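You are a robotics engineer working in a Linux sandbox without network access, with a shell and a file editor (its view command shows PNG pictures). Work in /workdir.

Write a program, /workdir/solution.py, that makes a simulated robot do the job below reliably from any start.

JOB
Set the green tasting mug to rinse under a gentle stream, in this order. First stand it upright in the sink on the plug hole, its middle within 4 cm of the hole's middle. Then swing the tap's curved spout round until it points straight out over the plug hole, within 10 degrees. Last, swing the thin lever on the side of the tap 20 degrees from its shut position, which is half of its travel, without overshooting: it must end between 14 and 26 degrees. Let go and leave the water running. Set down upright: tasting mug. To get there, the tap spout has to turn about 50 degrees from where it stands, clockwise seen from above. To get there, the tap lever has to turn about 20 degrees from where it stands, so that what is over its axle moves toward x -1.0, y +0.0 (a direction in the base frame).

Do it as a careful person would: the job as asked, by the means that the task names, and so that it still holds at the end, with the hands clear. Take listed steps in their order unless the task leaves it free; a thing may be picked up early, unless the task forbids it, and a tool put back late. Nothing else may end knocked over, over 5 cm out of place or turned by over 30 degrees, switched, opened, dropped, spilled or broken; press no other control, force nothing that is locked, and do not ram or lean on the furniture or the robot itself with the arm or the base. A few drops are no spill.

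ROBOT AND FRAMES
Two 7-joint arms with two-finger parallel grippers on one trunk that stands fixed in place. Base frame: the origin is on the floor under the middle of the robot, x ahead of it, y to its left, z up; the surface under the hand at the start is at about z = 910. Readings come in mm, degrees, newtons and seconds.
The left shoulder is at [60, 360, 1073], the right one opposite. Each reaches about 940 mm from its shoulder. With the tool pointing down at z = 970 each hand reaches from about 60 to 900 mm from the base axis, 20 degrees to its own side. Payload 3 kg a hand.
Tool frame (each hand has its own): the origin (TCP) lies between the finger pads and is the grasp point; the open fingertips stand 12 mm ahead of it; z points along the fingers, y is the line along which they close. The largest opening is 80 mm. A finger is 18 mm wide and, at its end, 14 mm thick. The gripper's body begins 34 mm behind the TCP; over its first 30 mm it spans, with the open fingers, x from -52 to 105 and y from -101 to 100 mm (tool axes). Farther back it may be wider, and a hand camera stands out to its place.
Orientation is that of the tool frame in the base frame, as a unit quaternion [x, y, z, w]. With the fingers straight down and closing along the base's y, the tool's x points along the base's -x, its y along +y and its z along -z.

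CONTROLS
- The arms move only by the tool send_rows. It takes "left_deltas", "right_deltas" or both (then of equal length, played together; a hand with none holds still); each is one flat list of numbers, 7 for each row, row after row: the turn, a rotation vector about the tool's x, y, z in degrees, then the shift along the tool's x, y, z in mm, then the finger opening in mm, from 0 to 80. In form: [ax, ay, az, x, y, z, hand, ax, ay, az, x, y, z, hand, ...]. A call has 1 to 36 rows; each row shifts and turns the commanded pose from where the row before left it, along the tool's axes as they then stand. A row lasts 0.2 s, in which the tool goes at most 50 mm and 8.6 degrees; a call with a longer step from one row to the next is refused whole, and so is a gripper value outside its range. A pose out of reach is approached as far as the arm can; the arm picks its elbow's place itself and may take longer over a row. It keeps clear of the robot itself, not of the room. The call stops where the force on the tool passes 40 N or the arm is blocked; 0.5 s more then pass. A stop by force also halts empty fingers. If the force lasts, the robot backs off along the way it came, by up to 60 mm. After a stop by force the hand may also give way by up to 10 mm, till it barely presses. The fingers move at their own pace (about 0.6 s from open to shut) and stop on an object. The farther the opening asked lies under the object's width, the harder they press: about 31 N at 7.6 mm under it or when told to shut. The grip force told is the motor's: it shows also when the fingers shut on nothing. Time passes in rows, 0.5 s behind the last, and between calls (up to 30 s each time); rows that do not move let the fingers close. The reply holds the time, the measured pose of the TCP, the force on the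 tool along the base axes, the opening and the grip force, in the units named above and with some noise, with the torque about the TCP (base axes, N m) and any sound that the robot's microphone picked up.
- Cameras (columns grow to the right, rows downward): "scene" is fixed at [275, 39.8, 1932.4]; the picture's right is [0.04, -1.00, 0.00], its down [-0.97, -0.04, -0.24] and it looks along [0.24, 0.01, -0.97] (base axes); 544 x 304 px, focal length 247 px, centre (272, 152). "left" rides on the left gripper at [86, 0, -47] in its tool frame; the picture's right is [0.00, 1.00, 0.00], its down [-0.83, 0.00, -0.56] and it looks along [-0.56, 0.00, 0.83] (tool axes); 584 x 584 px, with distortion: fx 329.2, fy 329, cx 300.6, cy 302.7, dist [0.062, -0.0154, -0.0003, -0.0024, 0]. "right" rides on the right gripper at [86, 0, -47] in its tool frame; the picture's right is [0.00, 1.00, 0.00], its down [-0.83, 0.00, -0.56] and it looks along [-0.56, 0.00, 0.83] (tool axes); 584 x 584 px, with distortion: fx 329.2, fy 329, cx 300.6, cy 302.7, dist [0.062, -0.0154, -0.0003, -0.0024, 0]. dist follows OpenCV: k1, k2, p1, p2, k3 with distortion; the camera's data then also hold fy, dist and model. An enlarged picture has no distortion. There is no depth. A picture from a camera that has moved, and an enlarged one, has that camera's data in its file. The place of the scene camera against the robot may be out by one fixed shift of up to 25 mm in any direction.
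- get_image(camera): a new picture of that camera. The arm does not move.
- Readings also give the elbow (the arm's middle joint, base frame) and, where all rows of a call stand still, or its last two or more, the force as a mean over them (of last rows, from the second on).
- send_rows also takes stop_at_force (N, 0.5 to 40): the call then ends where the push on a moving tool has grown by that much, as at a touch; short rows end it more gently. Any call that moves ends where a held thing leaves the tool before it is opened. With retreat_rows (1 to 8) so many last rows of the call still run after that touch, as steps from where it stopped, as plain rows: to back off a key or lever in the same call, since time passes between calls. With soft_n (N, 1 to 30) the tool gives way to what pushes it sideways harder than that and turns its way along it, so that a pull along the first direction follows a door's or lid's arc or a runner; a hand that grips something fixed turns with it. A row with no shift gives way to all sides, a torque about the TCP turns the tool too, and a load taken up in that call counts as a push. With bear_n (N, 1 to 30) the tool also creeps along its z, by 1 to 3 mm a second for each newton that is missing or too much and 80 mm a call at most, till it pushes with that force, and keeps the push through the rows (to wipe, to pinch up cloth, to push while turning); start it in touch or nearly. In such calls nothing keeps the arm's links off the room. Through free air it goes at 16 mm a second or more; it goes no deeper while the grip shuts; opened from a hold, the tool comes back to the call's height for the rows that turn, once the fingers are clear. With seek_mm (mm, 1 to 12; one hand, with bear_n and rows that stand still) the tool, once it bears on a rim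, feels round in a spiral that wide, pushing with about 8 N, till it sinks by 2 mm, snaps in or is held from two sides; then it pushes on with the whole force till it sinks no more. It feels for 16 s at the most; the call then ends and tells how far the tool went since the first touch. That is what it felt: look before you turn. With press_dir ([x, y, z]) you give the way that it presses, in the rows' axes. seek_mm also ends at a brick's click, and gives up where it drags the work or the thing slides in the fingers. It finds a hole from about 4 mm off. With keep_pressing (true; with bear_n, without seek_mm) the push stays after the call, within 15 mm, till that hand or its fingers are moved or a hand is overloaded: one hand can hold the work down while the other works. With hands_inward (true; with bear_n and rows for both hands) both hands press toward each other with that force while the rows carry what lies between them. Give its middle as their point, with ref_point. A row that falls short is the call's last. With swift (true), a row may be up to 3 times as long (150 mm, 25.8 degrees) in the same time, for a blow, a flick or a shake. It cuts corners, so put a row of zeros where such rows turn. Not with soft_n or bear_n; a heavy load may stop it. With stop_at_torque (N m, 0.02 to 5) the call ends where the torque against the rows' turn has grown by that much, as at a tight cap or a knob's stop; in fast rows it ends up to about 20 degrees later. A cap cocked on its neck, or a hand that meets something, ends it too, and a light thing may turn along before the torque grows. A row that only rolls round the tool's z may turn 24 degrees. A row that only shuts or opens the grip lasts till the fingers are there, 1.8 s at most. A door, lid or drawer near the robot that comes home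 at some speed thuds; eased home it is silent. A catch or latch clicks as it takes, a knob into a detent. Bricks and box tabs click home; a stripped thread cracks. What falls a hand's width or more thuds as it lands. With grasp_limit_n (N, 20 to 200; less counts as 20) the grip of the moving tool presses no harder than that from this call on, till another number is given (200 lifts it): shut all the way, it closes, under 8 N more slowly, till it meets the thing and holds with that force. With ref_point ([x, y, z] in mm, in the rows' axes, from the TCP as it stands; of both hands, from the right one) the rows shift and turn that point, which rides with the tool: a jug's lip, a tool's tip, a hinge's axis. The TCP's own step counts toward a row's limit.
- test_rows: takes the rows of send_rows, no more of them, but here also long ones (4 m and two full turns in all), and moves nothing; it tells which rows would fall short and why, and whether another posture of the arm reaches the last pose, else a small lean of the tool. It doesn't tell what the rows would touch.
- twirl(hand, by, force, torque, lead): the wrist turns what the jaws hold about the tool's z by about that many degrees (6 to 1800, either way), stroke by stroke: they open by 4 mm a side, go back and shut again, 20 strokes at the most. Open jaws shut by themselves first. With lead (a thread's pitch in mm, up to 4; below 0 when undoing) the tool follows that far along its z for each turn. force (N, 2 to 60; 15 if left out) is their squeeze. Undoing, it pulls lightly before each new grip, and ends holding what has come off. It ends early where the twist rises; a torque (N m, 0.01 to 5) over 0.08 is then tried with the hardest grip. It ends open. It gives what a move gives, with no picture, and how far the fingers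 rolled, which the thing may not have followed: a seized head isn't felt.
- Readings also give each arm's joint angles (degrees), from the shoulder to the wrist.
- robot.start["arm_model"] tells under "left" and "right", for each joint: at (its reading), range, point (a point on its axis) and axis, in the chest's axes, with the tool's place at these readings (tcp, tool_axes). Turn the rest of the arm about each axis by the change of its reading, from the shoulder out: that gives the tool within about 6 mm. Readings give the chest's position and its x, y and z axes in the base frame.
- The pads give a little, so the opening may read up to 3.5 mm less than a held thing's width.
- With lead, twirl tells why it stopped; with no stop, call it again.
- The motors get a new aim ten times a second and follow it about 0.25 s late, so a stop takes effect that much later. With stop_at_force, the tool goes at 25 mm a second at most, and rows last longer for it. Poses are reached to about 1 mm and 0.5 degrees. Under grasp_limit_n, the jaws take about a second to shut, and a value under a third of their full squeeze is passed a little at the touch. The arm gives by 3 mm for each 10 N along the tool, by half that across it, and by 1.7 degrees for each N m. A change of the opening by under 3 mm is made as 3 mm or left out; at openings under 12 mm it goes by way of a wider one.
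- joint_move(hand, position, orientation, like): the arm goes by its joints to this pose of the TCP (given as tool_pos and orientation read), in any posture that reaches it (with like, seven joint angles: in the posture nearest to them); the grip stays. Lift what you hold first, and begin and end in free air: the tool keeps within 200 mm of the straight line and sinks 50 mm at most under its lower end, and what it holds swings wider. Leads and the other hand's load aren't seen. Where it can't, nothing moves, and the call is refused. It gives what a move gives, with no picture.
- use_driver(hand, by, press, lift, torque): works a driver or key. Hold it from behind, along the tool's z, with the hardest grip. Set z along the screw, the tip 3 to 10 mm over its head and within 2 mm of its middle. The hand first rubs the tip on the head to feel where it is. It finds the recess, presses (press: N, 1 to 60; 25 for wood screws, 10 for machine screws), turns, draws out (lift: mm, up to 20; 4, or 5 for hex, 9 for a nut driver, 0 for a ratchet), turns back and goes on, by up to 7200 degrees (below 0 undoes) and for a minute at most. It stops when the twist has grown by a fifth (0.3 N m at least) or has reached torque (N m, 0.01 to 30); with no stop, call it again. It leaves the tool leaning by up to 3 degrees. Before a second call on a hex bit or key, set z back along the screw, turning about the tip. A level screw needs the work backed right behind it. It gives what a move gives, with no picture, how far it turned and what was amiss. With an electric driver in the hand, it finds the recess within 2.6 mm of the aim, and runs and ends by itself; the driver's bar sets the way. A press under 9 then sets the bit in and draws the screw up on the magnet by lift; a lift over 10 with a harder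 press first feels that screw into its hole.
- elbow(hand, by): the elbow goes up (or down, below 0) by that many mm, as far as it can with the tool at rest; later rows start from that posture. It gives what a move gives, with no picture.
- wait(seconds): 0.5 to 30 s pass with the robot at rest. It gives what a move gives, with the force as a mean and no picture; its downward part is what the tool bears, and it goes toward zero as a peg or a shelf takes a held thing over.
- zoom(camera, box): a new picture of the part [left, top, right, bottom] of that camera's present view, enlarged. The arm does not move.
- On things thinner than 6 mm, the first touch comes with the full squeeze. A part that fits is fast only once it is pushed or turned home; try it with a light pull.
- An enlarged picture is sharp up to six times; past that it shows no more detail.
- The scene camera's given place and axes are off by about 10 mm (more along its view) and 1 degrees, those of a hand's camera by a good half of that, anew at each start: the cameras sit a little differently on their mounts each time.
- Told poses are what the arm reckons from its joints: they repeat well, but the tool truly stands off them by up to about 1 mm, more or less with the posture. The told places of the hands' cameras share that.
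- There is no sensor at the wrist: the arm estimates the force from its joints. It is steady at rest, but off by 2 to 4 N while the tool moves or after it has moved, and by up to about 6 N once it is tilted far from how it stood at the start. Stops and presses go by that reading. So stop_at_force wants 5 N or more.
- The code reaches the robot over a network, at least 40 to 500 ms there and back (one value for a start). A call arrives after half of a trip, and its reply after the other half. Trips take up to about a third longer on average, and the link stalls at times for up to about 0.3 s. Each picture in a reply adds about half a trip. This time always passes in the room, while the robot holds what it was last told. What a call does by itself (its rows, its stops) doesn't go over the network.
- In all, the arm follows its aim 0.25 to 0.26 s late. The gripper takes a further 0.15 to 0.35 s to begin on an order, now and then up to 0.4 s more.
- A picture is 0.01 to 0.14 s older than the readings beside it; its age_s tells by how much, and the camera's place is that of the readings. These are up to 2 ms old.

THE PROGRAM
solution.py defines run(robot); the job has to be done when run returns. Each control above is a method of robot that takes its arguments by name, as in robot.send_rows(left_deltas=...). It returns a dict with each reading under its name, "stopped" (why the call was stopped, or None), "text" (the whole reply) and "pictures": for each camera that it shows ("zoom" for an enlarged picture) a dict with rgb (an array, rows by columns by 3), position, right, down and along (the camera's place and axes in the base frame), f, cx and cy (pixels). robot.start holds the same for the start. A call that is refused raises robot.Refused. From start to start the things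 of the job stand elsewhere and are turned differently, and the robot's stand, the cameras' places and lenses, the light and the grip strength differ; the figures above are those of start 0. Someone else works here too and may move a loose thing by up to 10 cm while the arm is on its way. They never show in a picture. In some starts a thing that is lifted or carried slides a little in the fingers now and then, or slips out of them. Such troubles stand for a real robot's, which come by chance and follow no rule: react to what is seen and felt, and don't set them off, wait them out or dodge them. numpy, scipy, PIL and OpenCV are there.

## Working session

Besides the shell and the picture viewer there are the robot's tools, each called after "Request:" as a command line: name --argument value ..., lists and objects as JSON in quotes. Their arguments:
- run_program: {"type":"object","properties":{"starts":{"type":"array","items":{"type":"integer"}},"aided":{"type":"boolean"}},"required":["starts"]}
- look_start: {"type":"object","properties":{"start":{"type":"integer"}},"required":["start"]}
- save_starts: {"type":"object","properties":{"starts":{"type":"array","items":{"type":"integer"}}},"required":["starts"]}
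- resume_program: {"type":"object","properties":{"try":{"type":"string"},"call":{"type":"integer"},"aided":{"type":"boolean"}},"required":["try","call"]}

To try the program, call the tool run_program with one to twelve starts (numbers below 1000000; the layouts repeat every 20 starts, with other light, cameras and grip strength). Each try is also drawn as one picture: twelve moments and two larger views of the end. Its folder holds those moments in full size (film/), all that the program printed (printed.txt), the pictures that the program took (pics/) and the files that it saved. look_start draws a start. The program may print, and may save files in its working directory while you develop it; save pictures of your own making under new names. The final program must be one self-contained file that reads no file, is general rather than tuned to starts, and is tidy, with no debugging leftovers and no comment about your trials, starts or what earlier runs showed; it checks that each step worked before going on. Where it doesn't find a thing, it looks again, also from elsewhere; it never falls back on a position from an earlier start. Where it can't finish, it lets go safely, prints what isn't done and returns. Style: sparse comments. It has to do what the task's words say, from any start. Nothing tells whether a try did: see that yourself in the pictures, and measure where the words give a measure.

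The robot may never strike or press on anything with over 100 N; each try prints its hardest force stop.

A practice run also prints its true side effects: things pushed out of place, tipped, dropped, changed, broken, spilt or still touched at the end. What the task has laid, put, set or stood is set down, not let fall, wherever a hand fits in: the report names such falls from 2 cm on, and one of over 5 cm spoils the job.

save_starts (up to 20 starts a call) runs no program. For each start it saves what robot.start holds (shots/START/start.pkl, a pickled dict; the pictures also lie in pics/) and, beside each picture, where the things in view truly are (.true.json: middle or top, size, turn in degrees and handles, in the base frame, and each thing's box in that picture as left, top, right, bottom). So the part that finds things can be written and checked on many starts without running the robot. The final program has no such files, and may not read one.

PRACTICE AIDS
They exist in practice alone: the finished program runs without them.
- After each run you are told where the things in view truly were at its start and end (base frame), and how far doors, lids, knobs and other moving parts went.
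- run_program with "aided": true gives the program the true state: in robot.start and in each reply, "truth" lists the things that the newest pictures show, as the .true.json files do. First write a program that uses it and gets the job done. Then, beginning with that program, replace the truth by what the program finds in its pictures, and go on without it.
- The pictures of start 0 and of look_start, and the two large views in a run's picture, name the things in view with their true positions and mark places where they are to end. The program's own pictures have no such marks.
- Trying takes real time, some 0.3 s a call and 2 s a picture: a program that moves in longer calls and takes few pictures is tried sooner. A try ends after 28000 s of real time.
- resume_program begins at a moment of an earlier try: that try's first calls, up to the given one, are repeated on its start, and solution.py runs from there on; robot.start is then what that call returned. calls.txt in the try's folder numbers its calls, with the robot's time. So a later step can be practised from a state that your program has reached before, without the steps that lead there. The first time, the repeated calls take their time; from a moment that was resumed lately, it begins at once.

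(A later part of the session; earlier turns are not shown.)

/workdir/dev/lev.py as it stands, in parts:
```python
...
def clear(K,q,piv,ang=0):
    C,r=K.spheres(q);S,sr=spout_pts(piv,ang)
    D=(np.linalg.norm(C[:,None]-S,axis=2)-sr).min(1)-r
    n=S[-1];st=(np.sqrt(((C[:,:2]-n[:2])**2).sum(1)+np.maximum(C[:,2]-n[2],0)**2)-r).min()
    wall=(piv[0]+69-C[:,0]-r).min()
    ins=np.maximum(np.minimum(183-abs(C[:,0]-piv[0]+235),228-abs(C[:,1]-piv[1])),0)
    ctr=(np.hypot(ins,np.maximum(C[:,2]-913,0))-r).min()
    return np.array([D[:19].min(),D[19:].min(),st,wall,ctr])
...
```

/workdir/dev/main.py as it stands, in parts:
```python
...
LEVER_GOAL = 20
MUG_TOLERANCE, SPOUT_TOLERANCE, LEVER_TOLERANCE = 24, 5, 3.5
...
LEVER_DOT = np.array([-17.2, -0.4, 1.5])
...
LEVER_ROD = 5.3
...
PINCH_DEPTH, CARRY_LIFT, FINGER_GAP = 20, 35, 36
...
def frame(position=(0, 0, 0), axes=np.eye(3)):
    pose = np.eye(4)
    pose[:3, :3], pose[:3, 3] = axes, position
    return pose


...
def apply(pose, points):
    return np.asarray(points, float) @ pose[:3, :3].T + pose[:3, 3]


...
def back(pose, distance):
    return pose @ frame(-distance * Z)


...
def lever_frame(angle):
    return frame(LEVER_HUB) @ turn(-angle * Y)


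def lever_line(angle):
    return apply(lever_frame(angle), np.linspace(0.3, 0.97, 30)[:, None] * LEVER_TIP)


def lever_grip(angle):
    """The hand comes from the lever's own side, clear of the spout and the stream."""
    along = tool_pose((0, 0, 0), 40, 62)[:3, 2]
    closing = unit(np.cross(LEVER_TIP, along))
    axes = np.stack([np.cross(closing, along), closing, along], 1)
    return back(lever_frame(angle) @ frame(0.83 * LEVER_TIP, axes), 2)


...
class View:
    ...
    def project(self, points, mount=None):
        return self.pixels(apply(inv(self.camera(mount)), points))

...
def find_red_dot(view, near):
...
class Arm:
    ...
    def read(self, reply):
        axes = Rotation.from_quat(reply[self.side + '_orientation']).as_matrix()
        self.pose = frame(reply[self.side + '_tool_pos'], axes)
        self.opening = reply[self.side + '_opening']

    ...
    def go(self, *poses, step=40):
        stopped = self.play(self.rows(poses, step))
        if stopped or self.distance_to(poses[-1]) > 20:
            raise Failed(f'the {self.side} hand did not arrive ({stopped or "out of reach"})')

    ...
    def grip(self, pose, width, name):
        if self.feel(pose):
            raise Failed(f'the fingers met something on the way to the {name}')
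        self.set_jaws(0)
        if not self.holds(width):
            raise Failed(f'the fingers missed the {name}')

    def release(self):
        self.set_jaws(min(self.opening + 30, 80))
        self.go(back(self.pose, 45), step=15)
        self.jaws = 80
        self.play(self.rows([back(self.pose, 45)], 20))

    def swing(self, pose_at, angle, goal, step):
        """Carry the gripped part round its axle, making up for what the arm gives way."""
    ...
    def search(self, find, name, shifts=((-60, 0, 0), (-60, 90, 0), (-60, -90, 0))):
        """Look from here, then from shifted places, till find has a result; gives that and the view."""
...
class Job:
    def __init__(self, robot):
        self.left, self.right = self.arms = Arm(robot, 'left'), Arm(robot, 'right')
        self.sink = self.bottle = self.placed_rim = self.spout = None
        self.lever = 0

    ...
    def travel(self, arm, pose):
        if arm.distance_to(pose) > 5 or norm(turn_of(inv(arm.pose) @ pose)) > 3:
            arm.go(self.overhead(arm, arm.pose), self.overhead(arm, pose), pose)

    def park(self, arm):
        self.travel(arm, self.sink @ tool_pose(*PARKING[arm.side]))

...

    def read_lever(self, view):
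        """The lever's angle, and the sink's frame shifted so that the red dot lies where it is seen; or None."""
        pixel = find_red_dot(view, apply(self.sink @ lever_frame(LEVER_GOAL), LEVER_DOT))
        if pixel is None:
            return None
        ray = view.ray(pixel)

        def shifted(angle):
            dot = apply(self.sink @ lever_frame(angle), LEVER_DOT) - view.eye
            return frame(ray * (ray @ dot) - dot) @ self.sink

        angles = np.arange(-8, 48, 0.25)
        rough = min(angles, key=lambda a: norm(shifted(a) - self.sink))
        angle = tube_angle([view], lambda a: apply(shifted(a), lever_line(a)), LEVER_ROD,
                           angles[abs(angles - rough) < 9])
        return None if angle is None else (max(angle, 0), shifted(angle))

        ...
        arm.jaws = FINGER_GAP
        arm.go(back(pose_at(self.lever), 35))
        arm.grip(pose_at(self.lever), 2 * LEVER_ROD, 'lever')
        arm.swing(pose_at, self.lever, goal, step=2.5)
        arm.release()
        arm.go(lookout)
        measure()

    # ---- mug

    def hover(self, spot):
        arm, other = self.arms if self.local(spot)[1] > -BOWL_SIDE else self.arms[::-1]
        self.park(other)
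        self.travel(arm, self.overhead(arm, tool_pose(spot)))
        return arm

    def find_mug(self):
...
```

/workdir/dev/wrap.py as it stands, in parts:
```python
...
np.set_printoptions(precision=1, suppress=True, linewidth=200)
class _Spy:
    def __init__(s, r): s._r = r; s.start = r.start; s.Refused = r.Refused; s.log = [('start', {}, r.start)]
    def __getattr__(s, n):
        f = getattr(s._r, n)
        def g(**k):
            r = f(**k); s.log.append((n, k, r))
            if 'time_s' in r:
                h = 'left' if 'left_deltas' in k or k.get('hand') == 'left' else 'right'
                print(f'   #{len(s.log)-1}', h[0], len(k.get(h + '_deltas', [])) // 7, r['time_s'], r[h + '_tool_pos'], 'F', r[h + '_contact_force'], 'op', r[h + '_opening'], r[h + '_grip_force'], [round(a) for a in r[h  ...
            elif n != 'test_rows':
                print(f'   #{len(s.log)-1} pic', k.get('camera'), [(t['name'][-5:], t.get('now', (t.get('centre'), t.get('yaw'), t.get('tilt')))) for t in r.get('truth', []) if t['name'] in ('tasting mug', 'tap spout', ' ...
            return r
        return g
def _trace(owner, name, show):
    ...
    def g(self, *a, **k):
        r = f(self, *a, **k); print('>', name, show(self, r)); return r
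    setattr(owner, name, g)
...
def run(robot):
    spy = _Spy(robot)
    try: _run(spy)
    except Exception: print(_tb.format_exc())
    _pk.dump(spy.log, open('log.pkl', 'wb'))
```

View /workdir/dev/a.png

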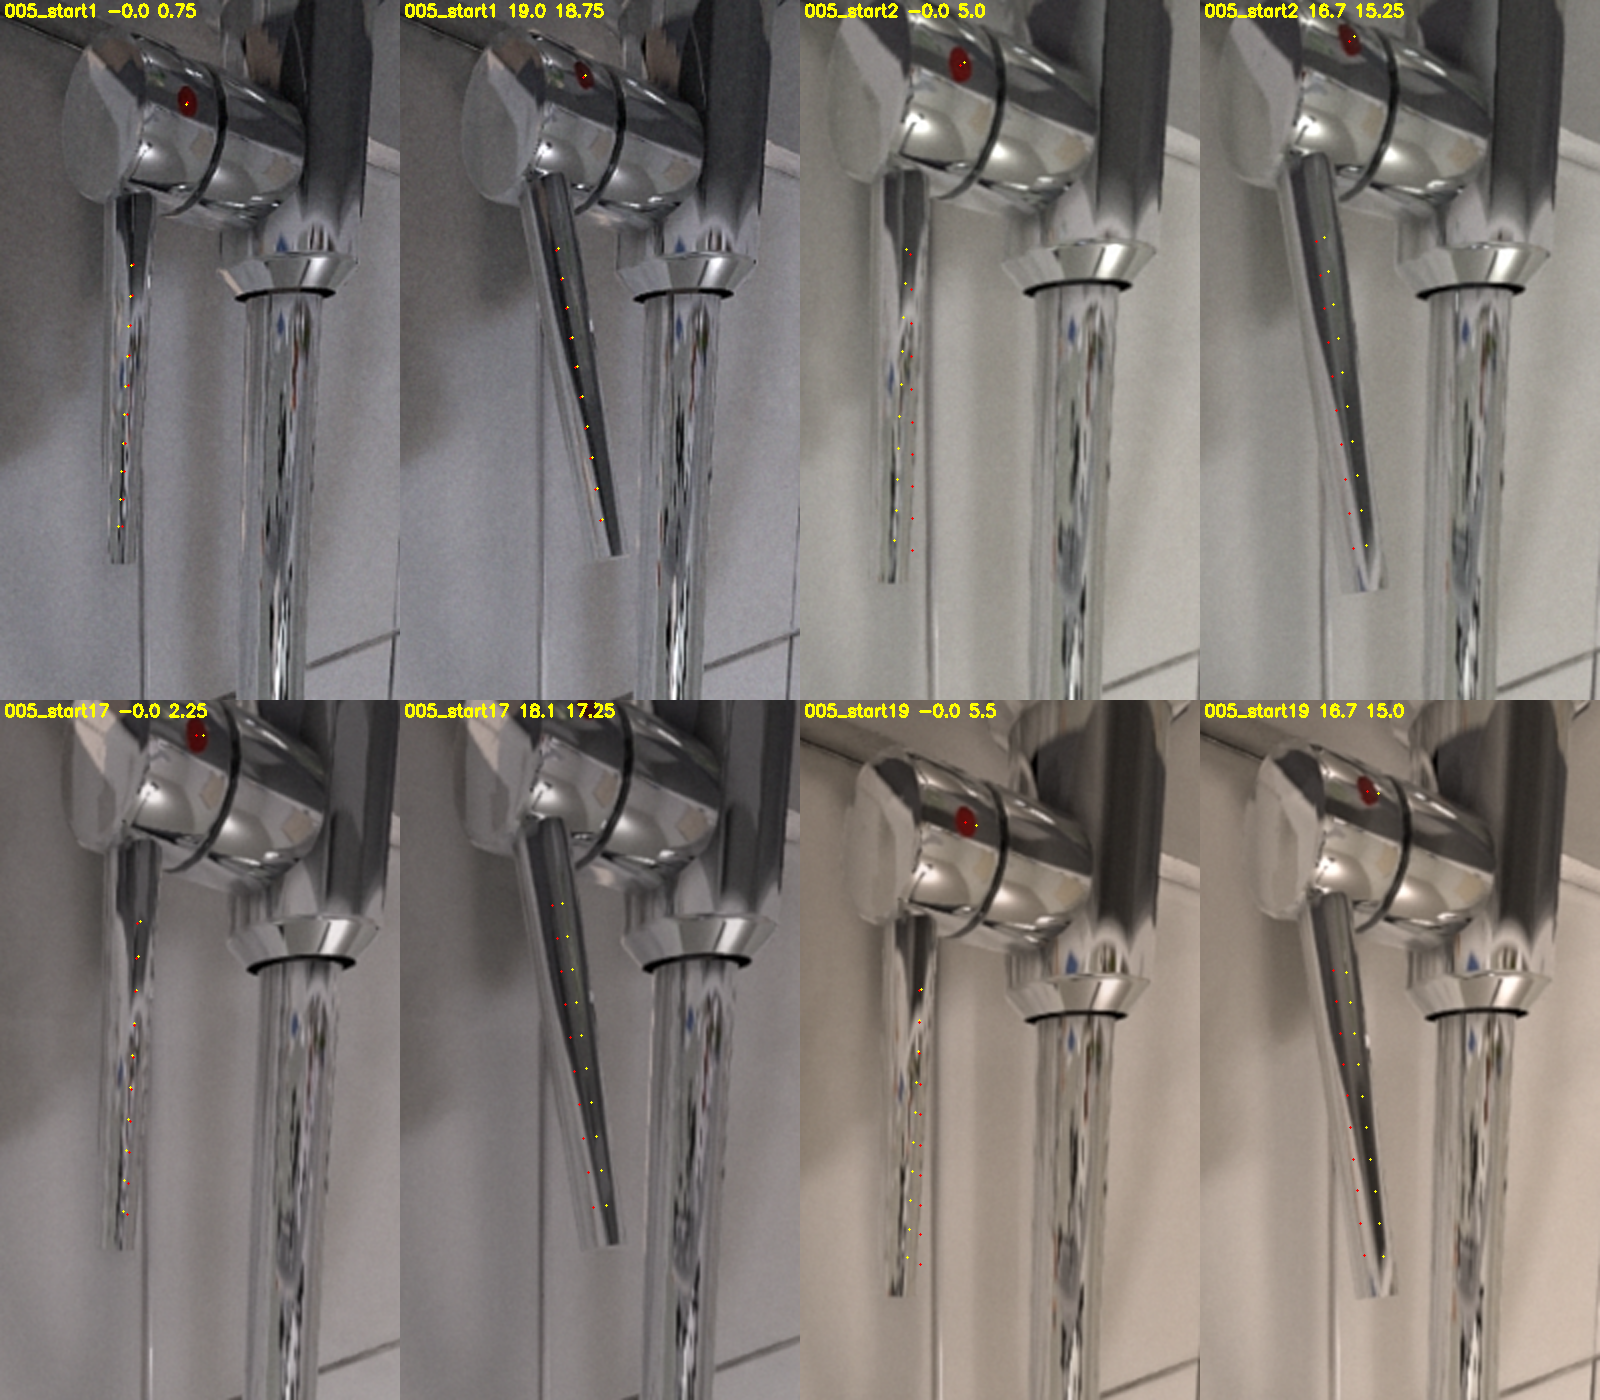

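```bash
cd /workdir/dev && cp main.py main_v2.py && python3 - <<'EOF'
s=open('main.py').read()
a=s.index("    def read_lever(self, view):");b=s.index("    # ---- mug")
s=s[:a]+'''    def read_lever(self):
        """Measure the lever by how far its red dot has gone from where it first showed, shut."""
        shut = apply(self.sink @ lever_frame(0), LEVER_DOT)
        pixel, view = self.left.search(lambda view: find_red_dot(view, shut), 'lever', ((0, -30, 0), (-40, -20, 0)))
        if self.tap is None:
            ray, expected = view.ray(pixel), shut - view.eye
            self.tap = frame(ray * (ray @ expected) - expected) @ self.sink
        angles = np.arange(0, 2 * LEVER_GOAL, 0.25)
        dots = view.project([apply(self.tap @ lever_frame(angle), LEVER_DOT) for angle in angles])
        self.lever = angles[norm(dots - pixel, axis=1).argmin()]

    def swing_lever(self, goal):
        def pose_at(angle):
            return self.tap @ lever_grip(angle)

        arm, lookout = self.left, frame(-15 * Z) @ back(self.sink @ lever_grip(LEVER_GOAL / 2), 95)
        self.park(self.right)
        self.travel(arm, lookout)
        self.read_lever()
        if abs(self.lever - goal) <= LEVER_TOLERANCE:
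            return
        arm.jaws = FINGER_GAP
        arm.go(back(pose_at(self.lever), 35))
        arm.grip(pose_at(self.lever), 2 * LEVER_ROD, 'lever')
        arm.swing(pose_at, self.lever, goal, step=2.5)
        arm.release()
        arm.go(lookout)
        self.read_lever()

'''+s[b:]
a=s.index("def lever_line(angle):");b=s.index("def lever_grip(angle):")
s=s[:a]+s[b:]
s=s.replace("self.sink = self.bottle = self.placed_rim = self.spout = None","self.sink = self.tap = self.bottle = self.placed_rim = self.spout = None")
open('main.py','w').write(s)
w=open('wrap.py').read()
w=w.replace("class _Spy:","import builtins as _b\n_out = []\ndef _p(*a): _out.append(' '.join(str(x) for x in a))\ndef print(*a): _p(*a); _b.print(*a)\nclass _Spy:").replace("print(f'   #","_p(f'   #").replace("print('>'","_p('>'")
w=w.replace("    spy = _Spy(robot)\n","    spy = _Spy(robot); _out.clear()\n")+"    open('trace.txt', 'w').write('\\n'.join(_out).replace('np.float64', '').replace('array', '') + '\\n')\n"
open('wrap.py','w').write(w)
EOF
cd /workdir && cat dev/main.py dev/wrap.py > solution.py && python3 -c "import solution" && df -h /workdir | tail -1 && du -sh runs/005_start1
```

```text
/dev/vda        252G  1.7G   80G   3% /
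38M	runs/005_start1
```

Request:
run_program --starts '[3,4,5,6,7,8,9,10,11,12,13,14]' --aided true

```text
start 3: the program ran to its end; ended at 122 s after 54 calls; force stops 0; side effects: none; picture: runs/006_start3/film.png
truly, at the start (base frame, mm): tasting mug middle [441.0, -166.0, 957.0], turned 84.0 degrees; sink bowl inside top [593.0, 250.0, 740.0], turned -90.0 degrees; tap spout middle [778.0, 190.0, 1182.0], turned to 50.0 degrees (shut 0.0, open 60.0); tap lever middle [828.0, 190.0, 982.0], turned to -0.0 degrees (shut 0.0, open 40.0); spray bottle trigger middle [736.0, -133.0, 1135.0], turned to -0.0 degrees (shut 0.0, open 20.0); spray bottle middle [736.0, -169.0, 1045.0], turned -90.0 degrees
truly, at the end (base frame, mm): tasting mug middle [619.0, 258.0, 787.0], turned 109.0 degrees; sink bowl inside top [593.0, 250.0, 740.0], turned -90.0 degrees; tap spout middle [750.0, 250.0, 1182.0], turned to 0.1 degrees (shut 0.0, open 60.0); tap lever middle [822.0, 190.0, 981.0], turned to 19.2 degrees (shut 0.0, open 40.0); dish cloth middle [420.0, -412.0, 911.0], its own corners [[300.0, -297.0, 911.0], [303.0, -524.0, 912.0], [532.0, -522.0, 911.0], [530.0, -295.0, 911.0]], 100% lying open; spray bottle trigger middle [736.0, -133.0, 1135.0], turned to -0.0 degrees (shut 0.0, open 20.0); spray bottle middle [736.0, -169.0, 1045.0], turned -90.0 degrees; plug middle [822.0, 440.0, 926.0], turned -90.0 degrees
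truly, parts that move: tap spout turns from 0 (shut) to 60 (open) degrees: 50 at the start, 0.1 to 50 on the way, 0.1 at the end; tap lever turns from 0 (shut) to 40 (open) degrees: -0 at the start, -0 to 19.2 on the way, 19.2 at the end; spray bottle trigger turns from 0 (shut) to 20 (open) degrees: -0 at the start, -0 to -0 on the way, -0 at the end
Done: the mug stands on the plug hole under the running tap.

start 4: the program ran to its end; ended at 156 s after 71 calls; force stops 0; side effects: none; picture: runs/006_start4/film.png
truly, at the start (base frame, mm): tasting mug middle [524.0, -259.0, 957.0], turned -40.0 degrees; sink bowl inside top [593.0, 150.0, 740.0], turned -90.0 degrees; tap spout middle [778.0, 90.0, 1182.0], turned to 50.0 degrees (shut 0.0, open 60.0); tap lever middle [828.0, 90.0, 982.0], turned to -0.0 degrees (shut 0.0, open 40.0); spray bottle trigger middle [761.0, -233.0, 1135.0], turned to -0.0 degrees (shut 0.0, open 20.0); spray bottle middle [761.0, -269.0, 1045.0], turned -90.0 degrees
truly, at the end (base frame, mm): tasting mug middle [629.0, 150.0, 787.0], turned -5.0 degrees; sink bowl inside top [593.0, 150.0, 740.0], turned -90.0 degrees; tap spout middle [750.0, 150.0, 1182.0], turned to -0.2 degrees (shut 0.0, open 60.0); tap lever middle [821.0, 90.0, 981.0], turned to 20.1 degrees (shut 0.0, open 40.0); dish cloth middle [420.0, -512.0, 911.0], its own corners [[300.0, -397.0, 911.0], [303.0, -624.0, 912.0], [532.0, -622.0, 911.0], [530.0, -395.0, 911.0]], 100% lying open; spray bottle trigger middle [761.0, -233.0, 1135.0], turned to -0.0 degrees (shut 0.0, open 20.0); spray bottle middle [761.0, -269.0, 1045.0], turned -90.0 degrees; plug middle [822.0, 340.0, 926.0], turned -90.0 degrees
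truly, parts that move: tap spout turns from 0 (shut) to 60 (open) degrees: 50 at the start, -0.2 to 50 on the way, -0.2 at the end; tap lever turns from 0 (shut) to 40 (open) degrees: -0 at the start, -0 to 20.1 on the way, 20.1 at the end; spray bottle trigger turns from 0 (shut) to 20 (open) degrees: -0 at the start, -0 to -0 on the way, -0 at the end
Done: the mug stands on the plug hole under the running tap.

start 5: the program ran to its end; ended at 128 s after 60 calls; force stops 0; side effects: none; picture: runs/006_start5/film.png
truly, at the start (base frame, mm): tasting mug middle [694.0, -284.0, 957.0], turned 11.0 degrees; sink bowl inside top [593.0, 150.0, 740.0], turned -90.0 degrees; tap spout middle [778.0, 91.0, 1182.0], turned to 50.0 degrees (shut 0.0, open 60.0); tap lever middle [828.0, 91.0, 982.0], turned to -0.0 degrees (shut 0.0, open 40.0)
truly, at the end (base frame, mm): tasting mug middle [628.0, 156.0, 787.0], turned 48.0 degrees; sink bowl inside top [593.0, 150.0, 740.0], turned -90.0 degrees; tap spout middle [750.0, 150.0, 1182.0], turned to 0.1 degrees (shut 0.0, open 60.0); tap lever middle [822.0, 91.0, 981.0], turned to 19.3 degrees (shut 0.0, open 40.0); steel tea infuser middle [568.0, 550.0, 928.0], turned 90.0 degrees; dish cloth middle [420.0, -512.0, 911.0], its own corners [[300.0, -397.0, 911.0], [303.0, -624.0, 912.0], [533.0, -622.0, 911.0], [530.0, -395.0, 911.0]], 100% lying open; plug middle [822.0, 340.0, 926.0], turned -90.0 degrees
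truly, parts that move: tap spout turns from 0 (shut) to 60 (open) degrees: 50 at the start, 0.1 to 50 on the way, 0.1 at the end; tap lever turns from 0 (shut) to 40 (open) degrees: -0 at the start, -0 to 19.3 on the way, 19.3 at the end; spray bottle trigger turns from 0 (shut) to 20 (open) degrees: -0 at the start, -0 to -0 on the way, -0 at the end
Done: the mug stands on the plug hole under the running tap.

start 6: the program ran to its end; ended at 158 s after 74 calls; force stops 0; side effects: none; picture: runs/006_start6/film.png
truly, at the start (base frame, mm): tasting mug middle [528.0, -323.0, 957.0], turned 144.0 degrees; sink bowl inside top [593.0, 150.0, 740.0], turned -90.0 degrees; tap spout middle [778.0, 90.0, 1182.0], turned to 50.0 degrees (shut 0.0, open 60.0); tap lever middle [828.0, 90.0, 982.0], turned to -0.0 degrees (shut 0.0, open 40.0); spray bottle trigger middle [837.0, -233.0, 1135.0], turned to -0.0 degrees (shut 0.0, open 20.0)
truly, at the end (base frame, mm): tasting mug middle [615.0, 151.0, 787.0], turned 170.0 degrees; sink bowl inside top [593.0, 150.0, 740.0], turned -90.0 degrees; tap spout middle [750.0, 150.0, 1182.0], turned to 0.1 degrees (shut 0.0, open 60.0); tap lever middle [821.0, 90.0, 981.0], turned to 20.3 degrees (shut 0.0, open 40.0); dish cloth middle [420.0, -512.0, 911.0], its own corners [[300.0, -397.0, 911.0], [303.0, -624.0, 912.0], [532.0, -622.0, 911.0], [530.0, -395.0, 911.0]], 100% lying open; plug middle [822.0, 340.0, 926.0], turned -90.0 degrees
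truly, parts that move: tap spout turns from 0 (shut) to 60 (open) degrees: 50 at the start, 0.1 to 50 on the way, 0.1 at the end; tap lever turns from 0 (shut) to 40 (open) degrees: -0 at the start, -0 to 20.3 on the way, 20.3 at the end; spray bottle trigger turns from 0 (shut) to 20 (open) degrees: -0 at the start, -0 to -0 on the way, -0 at the end
Done: the mug stands on the plug hole under the running tap.

start 7: the program ran to its end; ended at 115 s after 56 calls; force stops 0; side effects: none; picture: runs/006_start7/film.png
truly, at the start (base frame, mm): tasting mug middle [393.0, -117.0, 957.0], turned -170.0 degrees; sink bowl inside top [593.0, 200.0, 740.0], turned -90.0 degrees; tap spout middle [778.0, 140.0, 1182.0], turned to 50.0 degrees (shut 0.0, open 60.0); tap lever middle [828.0, 140.0, 982.0], turned to -0.0 degrees (shut 0.0, open 40.0); spray bottle trigger middle [747.0, -183.0, 1135.0], turned to -0.0 degrees (shut 0.0, open 20.0)
truly, at the end (base frame, mm): tasting mug middle [616.0, 200.0, 787.0], turned 171.0 degrees; sink bowl inside top [593.0, 200.0, 740.0], turned -90.0 degrees; tap spout middle [750.0, 200.0, 1182.0], turned to -0.0 degrees (shut 0.0, open 60.0); tap lever middle [822.0, 140.0, 981.0], turned to 19.2 degrees (shut 0.0, open 40.0); steel tea infuser middle [568.0, 600.0, 928.0], turned 90.0 degrees; dish cloth middle [420.0, -462.0, 911.0], its own corners [[300.0, -347.0, 911.0], [303.0, -574.0, 912.0], [532.0, -572.0, 911.0], [530.0, -345.0, 911.0]], 100% lying open; spray bottle trigger middle [747.0, -183.0, 1135.0], turned to -0.0 degrees (shut 0.0, open 20.0); spray bottle middle [747.0, -219.0, 1045.0], turned -90.0 degrees; plug middle [822.0, 390.0, 926.0], turned -90.0 degrees
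truly, parts that move: tap spout turns from 0 (shut) to 60 (open) degrees: 50 at the start, 0 to 50 on the way, -0 at the end; tap lever turns from 0 (shut) to 40 (open) degrees: -0 at the start, -0 to 19.2 on the way, 19.2 at the end; spray bottle trigger turns from 0 (shut) to 20 (open) degrees: -0 at the start, -0 to -0 on the way, -0 at the end
Done: the mug stands on the plug hole under the running tap.

start 8: the program ran to its end; ended at 129 s after 58 calls; force stops 0; side effects: none; picture: runs/006_start8/film.png
truly, at the start (base frame, mm): tasting mug middle [472.0, -81.0, 957.0], turned 129.0 degrees; sink bowl inside top [543.0, 250.0, 740.0], turned -90.0 degrees; tap spout middle [728.0, 190.0, 1182.0], turned to 50.0 degrees (shut 0.0, open 60.0); tap lever middle [778.0, 190.0, 982.0], turned to -0.0 degrees (shut 0.0, open 40.0); spray bottle trigger middle [803.0, -133.0, 1135.0], turned to -0.0 degrees (shut 0.0, open 20.0); spray bottle middle [803.0, -169.0, 1045.0], turned -90.0 degrees
truly, at the end (base frame, mm): tasting mug middle [565.0, 253.0, 787.0], turned 150.0 degrees; sink bowl inside top [543.0, 250.0, 740.0], turned -90.0 degrees; tap spout middle [700.0, 250.0, 1182.0], turned to -0.0 degrees (shut 0.0, open 60.0); tap lever middle [772.0, 190.0, 981.0], turned to 19.3 degrees (shut 0.0, open 40.0); dish cloth middle [370.0, -412.0, 911.0], its own corners [[250.0, -297.0, 911.0], [253.0, -524.0, 912.0], [482.0, -522.0, 911.0], [480.0, -295.0, 911.0]], 100% lying open; steel tea infuser middle [518.0, 650.0, 928.0], turned 90.0 degrees; plug middle [772.0, 440.0, 926.0], turned -90.0 degrees
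truly, parts that move: tap spout turns from 0 (shut) to 60 (open) degrees: 50 at the start, 0 to 50 on the way, -0 at the end; tap lever turns from 0 (shut) to 40 (open) degrees: -0 at the start, -0 to 19.3 on the way, 19.3 at the end; spray bottle trigger turns from 0 (shut) to 20 (open) degrees: -0 at the start, -0 to -0 on the way, -0 at the end
Done: the mug stands on the plug hole under the running tap.

start 9: the program ran to its end; ended at 123 s after 56 calls; force stops 0; side effects: none; picture: runs/006_start9/film.png
truly, at the start (base frame, mm): tasting mug middle [453.0, -187.0, 957.0], turned 86.0 degrees; sink bowl inside top [593.0, 200.0, 740.0], turned -90.0 degrees; tap spout middle [778.0, 140.0, 1182.0], turned to 50.0 degrees (shut 0.0, open 60.0); tap lever middle [828.0, 140.0, 982.0], turned to -0.0 degrees (shut 0.0, open 40.0); spray bottle trigger middle [704.0, -183.0, 1135.0], turned to -0.0 degrees (shut 0.0, open 20.0); spray bottle middle [704.0, -219.0, 1045.0], turned -90.0 degrees
truly, at the end (base frame, mm): tasting mug middle [619.0, 209.0, 787.0], turned 109.0 degrees; sink bowl inside top [593.0, 200.0, 740.0], turned -90.0 degrees; tap spout middle [750.0, 200.0, 1182.0], turned to 0.0 degrees (shut 0.0, open 60.0); tap lever middle [822.0, 140.0, 981.0], turned to 19.2 degrees (shut 0.0, open 40.0); spray bottle trigger middle [704.0, -183.0, 1135.0], turned to -0.0 degrees (shut 0.0, open 20.0); dish cloth middle [420.0, -462.0, 911.0], its own corners [[300.0, -347.0, 911.0], [303.0, -574.0, 912.0], [532.0, -572.0, 911.0], [530.0, -345.0, 911.0]], 100% lying open; spray bottle middle [704.0, -219.0, 1045.0], turned -90.0 degrees; plug middle [822.0, 390.0, 926.0], turned -90.0 degrees
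truly, parts that move: tap spout turns from 0 (shut) to 60 (open) degrees: 50 at the start, 0 to 50.6 on the way, 0 at the end; tap lever turns from 0 (shut) to 40 (open) degrees: -0 at the start, -0 to 19.2 on the way, 19.2 at the end; spray bottle trigger turns from 0 (shut) to 20 (open) degrees: -0 at the start, -0 to -0 on the way, -0 at the end
Done: the mug stands on the plug hole under the running tap.

start 10: the program ran to its end; ended at 118 s after 58 calls; force stops 0; side effects: none; picture: runs/006_start10/film.png
truly, at the start (base frame, mm): tasting mug middle [589.0, -183.0, 957.0], turned -46.0 degrees; sink bowl inside top [593.0, 200.0, 740.0], turned -90.0 degrees; tap spout middle [778.0, 141.0, 1182.0], turned to 50.0 degrees (shut 0.0, open 60.0); tap lever middle [828.0, 141.0, 982.0], turned to -0.0 degrees (shut 0.0, open 40.0); spray bottle trigger middle [788.0, -245.0, 1135.0], turned to -0.0 degrees (shut 0.0, open 20.0)
truly, at the end (base frame, mm): tasting mug middle [629.0, 197.0, 787.0], turned -20.0 degrees; sink bowl inside top [593.0, 200.0, 740.0], turned -90.0 degrees; tap spout middle [750.0, 199.0, 1182.0], turned to 0.6 degrees (shut 0.0, open 60.0); tap lever middle [822.0, 141.0, 981.0], turned to 18.9 degrees (shut 0.0, open 40.0); steel tea infuser middle [568.0, 600.0, 928.0], turned 90.0 degrees; dish cloth middle [420.0, -462.0, 911.0], its own corners [[300.0, -347.0, 911.0], [303.0, -574.0, 912.0], [533.0, -572.0, 911.0], [530.0, -345.0, 911.0]], 100% lying open; spray bottle trigger middle [788.0, -245.0, 1135.0], turned to -0.0 degrees (shut 0.0, open 20.0); plug middle [822.0, 390.0, 926.0], turned -90.0 degrees
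truly, parts that move: tap spout turns from 0 (shut) to 60 (open) degrees: 50 at the start, 0.6 to 50 on the way, 0.6 at the end; tap lever turns from 0 (shut) to 40 (open) degrees: -0 at the start, -0 to 18.9 on the way, 18.9 at the end; spray bottle trigger turns from 0 (shut) to 20 (open) degrees: -0 at the start, -0 to -0 on the way, -0 at the end
Done: the mug stands on the plug hole under the running tap.

start 11: the program ran to its end; ended at 121 s after 58 calls; force stops 0; side effects: none; picture: runs/006_start11/film.png
truly, at the start (base frame, mm): tasting mug middle [632.0, -253.0, 957.0], turned -91.0 degrees; sink bowl inside top [593.0, 150.0, 740.0], turned -90.0 degrees; tap spout middle [778.0, 90.0, 1182.0], turned to 50.0 degrees (shut 0.0, open 60.0); tap lever middle [828.0, 90.0, 982.0], turned to -0.0 degrees (shut 0.0, open 40.0); spray bottle trigger middle [788.0, -308.0, 1135.0], turned to -0.0 degrees (shut 0.0, open 20.0)
truly, at the end (base frame, mm): tasting mug middle [629.0, 142.0, 787.0], turned -58.0 degrees; sink bowl inside top [593.0, 150.0, 740.0], turned -90.0 degrees; tap spout middle [750.0, 150.0, 1182.0], turned to 0.1 degrees (shut 0.0, open 60.0); tap lever middle [822.0, 90.0, 981.0], turned to 19.3 degrees (shut 0.0, open 40.0); dish cloth middle [420.0, -512.0, 911.0], its own corners [[300.0, -397.0, 911.0], [303.0, -624.0, 912.0], [532.0, -622.0, 911.0], [530.0, -395.0, 911.0]], 100% lying open; spray bottle trigger middle [788.0, -308.0, 1135.0], turned to -0.0 degrees (shut 0.0, open 20.0); plug middle [822.0, 340.0, 926.0], turned -90.0 degrees
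truly, parts that move: tap spout turns from 0 (shut) to 60 (open) degrees: 50 at the start, -0 to 50 on the way, 0.1 at the end; tap lever turns from 0 (shut) to 40 (open) degrees: -0 at the start, -0 to 19.3 on the way, 19.3 at the end; spray bottle trigger turns from 0 (shut) to 20 (open) degrees: -0 at the start, -0 to -0 on the way, -0 at the end
Done: the mug stands on the plug hole under the running tap.

start 12: the program ran to its end; ended at 124 s after 58 calls; force stops 0; side effects: none; picture: runs/006_start12/film.png
truly, at the start (base frame, mm): tasting mug middle [541.0, -227.0, 957.0], turned 126.0 degrees; sink bowl inside top [593.0, 150.0, 740.0], turned -90.0 degrees; tap spout middle [778.0, 90.0, 1182.0], turned to 50.0 degrees (shut 0.0, open 60.0); tap lever middle [828.0, 90.0, 982.0], turned to -0.0 degrees (shut 0.0, open 40.0); spray bottle trigger middle [724.0, -233.0, 1135.0], turned to -0.0 degrees (shut 0.0, open 20.0); spray bottle middle [724.0, -269.0, 1045.0], turned -90.0 degrees
truly, at the end (base frame, mm): tasting mug middle [616.0, 154.0, 787.0], turned 155.0 degrees; sink bowl inside top [593.0, 150.0, 740.0], turned -90.0 degrees; tap spout middle [750.0, 150.0, 1182.0], turned to -0.1 degrees (shut 0.0, open 60.0); tap lever middle [822.0, 90.0, 981.0], turned to 19.2 degrees (shut 0.0, open 40.0); dish cloth middle [420.0, -512.0, 911.0], its own corners [[300.0, -397.0, 911.0], [303.0, -624.0, 912.0], [532.0, -622.0, 911.0], [530.0, -395.0, 911.0]], 100% lying open; spray bottle trigger middle [724.0, -233.0, 1135.0], turned to -0.0 degrees (shut 0.0, open 20.0); spray bottle middle [724.0, -269.0, 1045.0], turned -90.0 degrees; plug middle [822.0, 340.0, 926.0], turned -90.0 degrees
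truly, parts that move: tap spout turns from 0 (shut) to 60 (open) degrees: 50 at the start, -0.1 to 50 on the way, -0.1 at the end; tap lever turns from 0 (shut) to 40 (open) degrees: -0 at the start, -0 to 19.2 on the way, 19.2 at the end; spray bottle trigger turns from 0 (shut) to 20 (open) degrees: -0 at the start, -0 to -0 on the way, -0 at the end
Done: the mug stands on the plug hole under the running tap.

start 13: the program ran to its end; ended at 138 s after 64 calls; force stops 0; side effects: none; picture: runs/006_start13/film.png
truly, at the start (base frame, mm): tasting mug middle [594.0, -229.0, 957.0], turned 84.0 degrees; sink bowl inside top [593.0, 250.0, 740.0], turned -90.0 degrees; tap spout middle [778.0, 190.0, 1182.0], turned to 50.0 degrees (shut 0.0, open 60.0); tap lever middle [828.0, 190.0, 982.0], turned to -0.0 degrees (shut 0.0, open 40.0); spray bottle trigger middle [823.0, -133.0, 1135.0], turned to -0.0 degrees (shut 0.0, open 20.0)
truly, at the end (base frame, mm): tasting mug middle [615.0, 258.0, 787.0], turned 123.0 degrees; sink bowl inside top [593.0, 250.0, 740.0], turned -90.0 degrees; tap spout middle [750.0, 250.0, 1182.0], turned to -0.2 degrees (shut 0.0, open 60.0); tap lever middle [822.0, 190.0, 981.0], turned to 19.5 degrees (shut 0.0, open 40.0); steel tea infuser middle [568.0, 650.0, 928.0], turned 90.0 degrees; dish cloth middle [420.0, -412.0, 911.0], its own corners [[300.0, -297.0, 911.0], [303.0, -524.0, 912.0], [532.0, -522.0, 911.0], [530.0, -295.0, 911.0]], 100% lying open; teapot lid middle [728.0, 806.0, 1039.0], turned -90.0 degrees; teaspoon middle [428.0, 750.0, 917.0], turned 170.0 degrees; plug middle [822.0, 440.0, 926.0], turned -90.0 degrees
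truly, parts that move: tap spout turns from 0 (shut) to 60 (open) degrees: 50 at the start, -0.2 to 50 on the way, -0.2 at the end; tap lever turns from 0 (shut) to 40 (open) degrees: -0 at the start, -0 to 19.5 on the way, 19.5 at the end; spray bottle trigger turns from 0 (shut) to 20 (open) degrees: -0 at the start, -0 to -0 on the way, -0 at the end
Done: the mug stands on the plug hole under the running tap.

start 14: the program ran to its end; ended at 160 s after 72 calls; force stops 0; side effects: none; picture: runs/006_start14/film.png
truly, at the start (base frame, mm): tasting mug middle [446.0, -266.0, 957.0], turned -39.0 degrees; sink bowl inside top [543.0, 150.0, 740.0], turned -90.0 degrees; tap spout middle [728.0, 90.0, 1182.0], turned to 50.0 degrees (shut 0.0, open 60.0); tap lever middle [778.0, 90.0, 982.0], turned to -0.0 degrees (shut 0.0, open 40.0); spray bottle trigger middle [738.0, -290.0, 1135.0], turned to -0.0 degrees (shut 0.0, open 20.0); spray bottle middle [738.0, -327.0, 1045.0], turned -90.0 degrees
truly, at the end (base frame, mm): tasting mug middle [581.0, 146.0, 787.0], turned -9.0 degrees; sink bowl inside top [543.0, 150.0, 740.0], turned -90.0 degrees; tap spout middle [700.0, 149.0, 1182.0], turned to 0.7 degrees (shut 0.0, open 60.0); tap lever middle [770.0, 90.0, 980.0], turned to 23.3 degrees (shut 0.0, open 40.0); dish cloth middle [370.0, -512.0, 911.0], its own corners [[250.0, -397.0, 911.0], [253.0, -624.0, 912.0], [482.0, -622.0, 911.0], [480.0, -395.0, 911.0]], 100% lying open; spray bottle trigger middle [738.0, -290.0, 1135.0], turned to -0.0 degrees (shut 0.0, open 20.0); plug middle [772.0, 340.0, 926.0], turned -90.0 degrees
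truly, parts that move: tap spout turns from 0 (shut) to 60 (open) degrees: 50 at the start, 0.7 to 50 on the way, 0.7 at the end; tap lever turns from 0 (shut) to 40 (open) degrees: -0 at the start, -0 to 23.3 on the way, 23.3 at the end; spray bottle trigger turns from 0 (shut) to 20 (open) degrees: -0 at the start, -0 to -0 on the way, -0 at the end
Done: the mug stands on the plug hole under the running tap.
```

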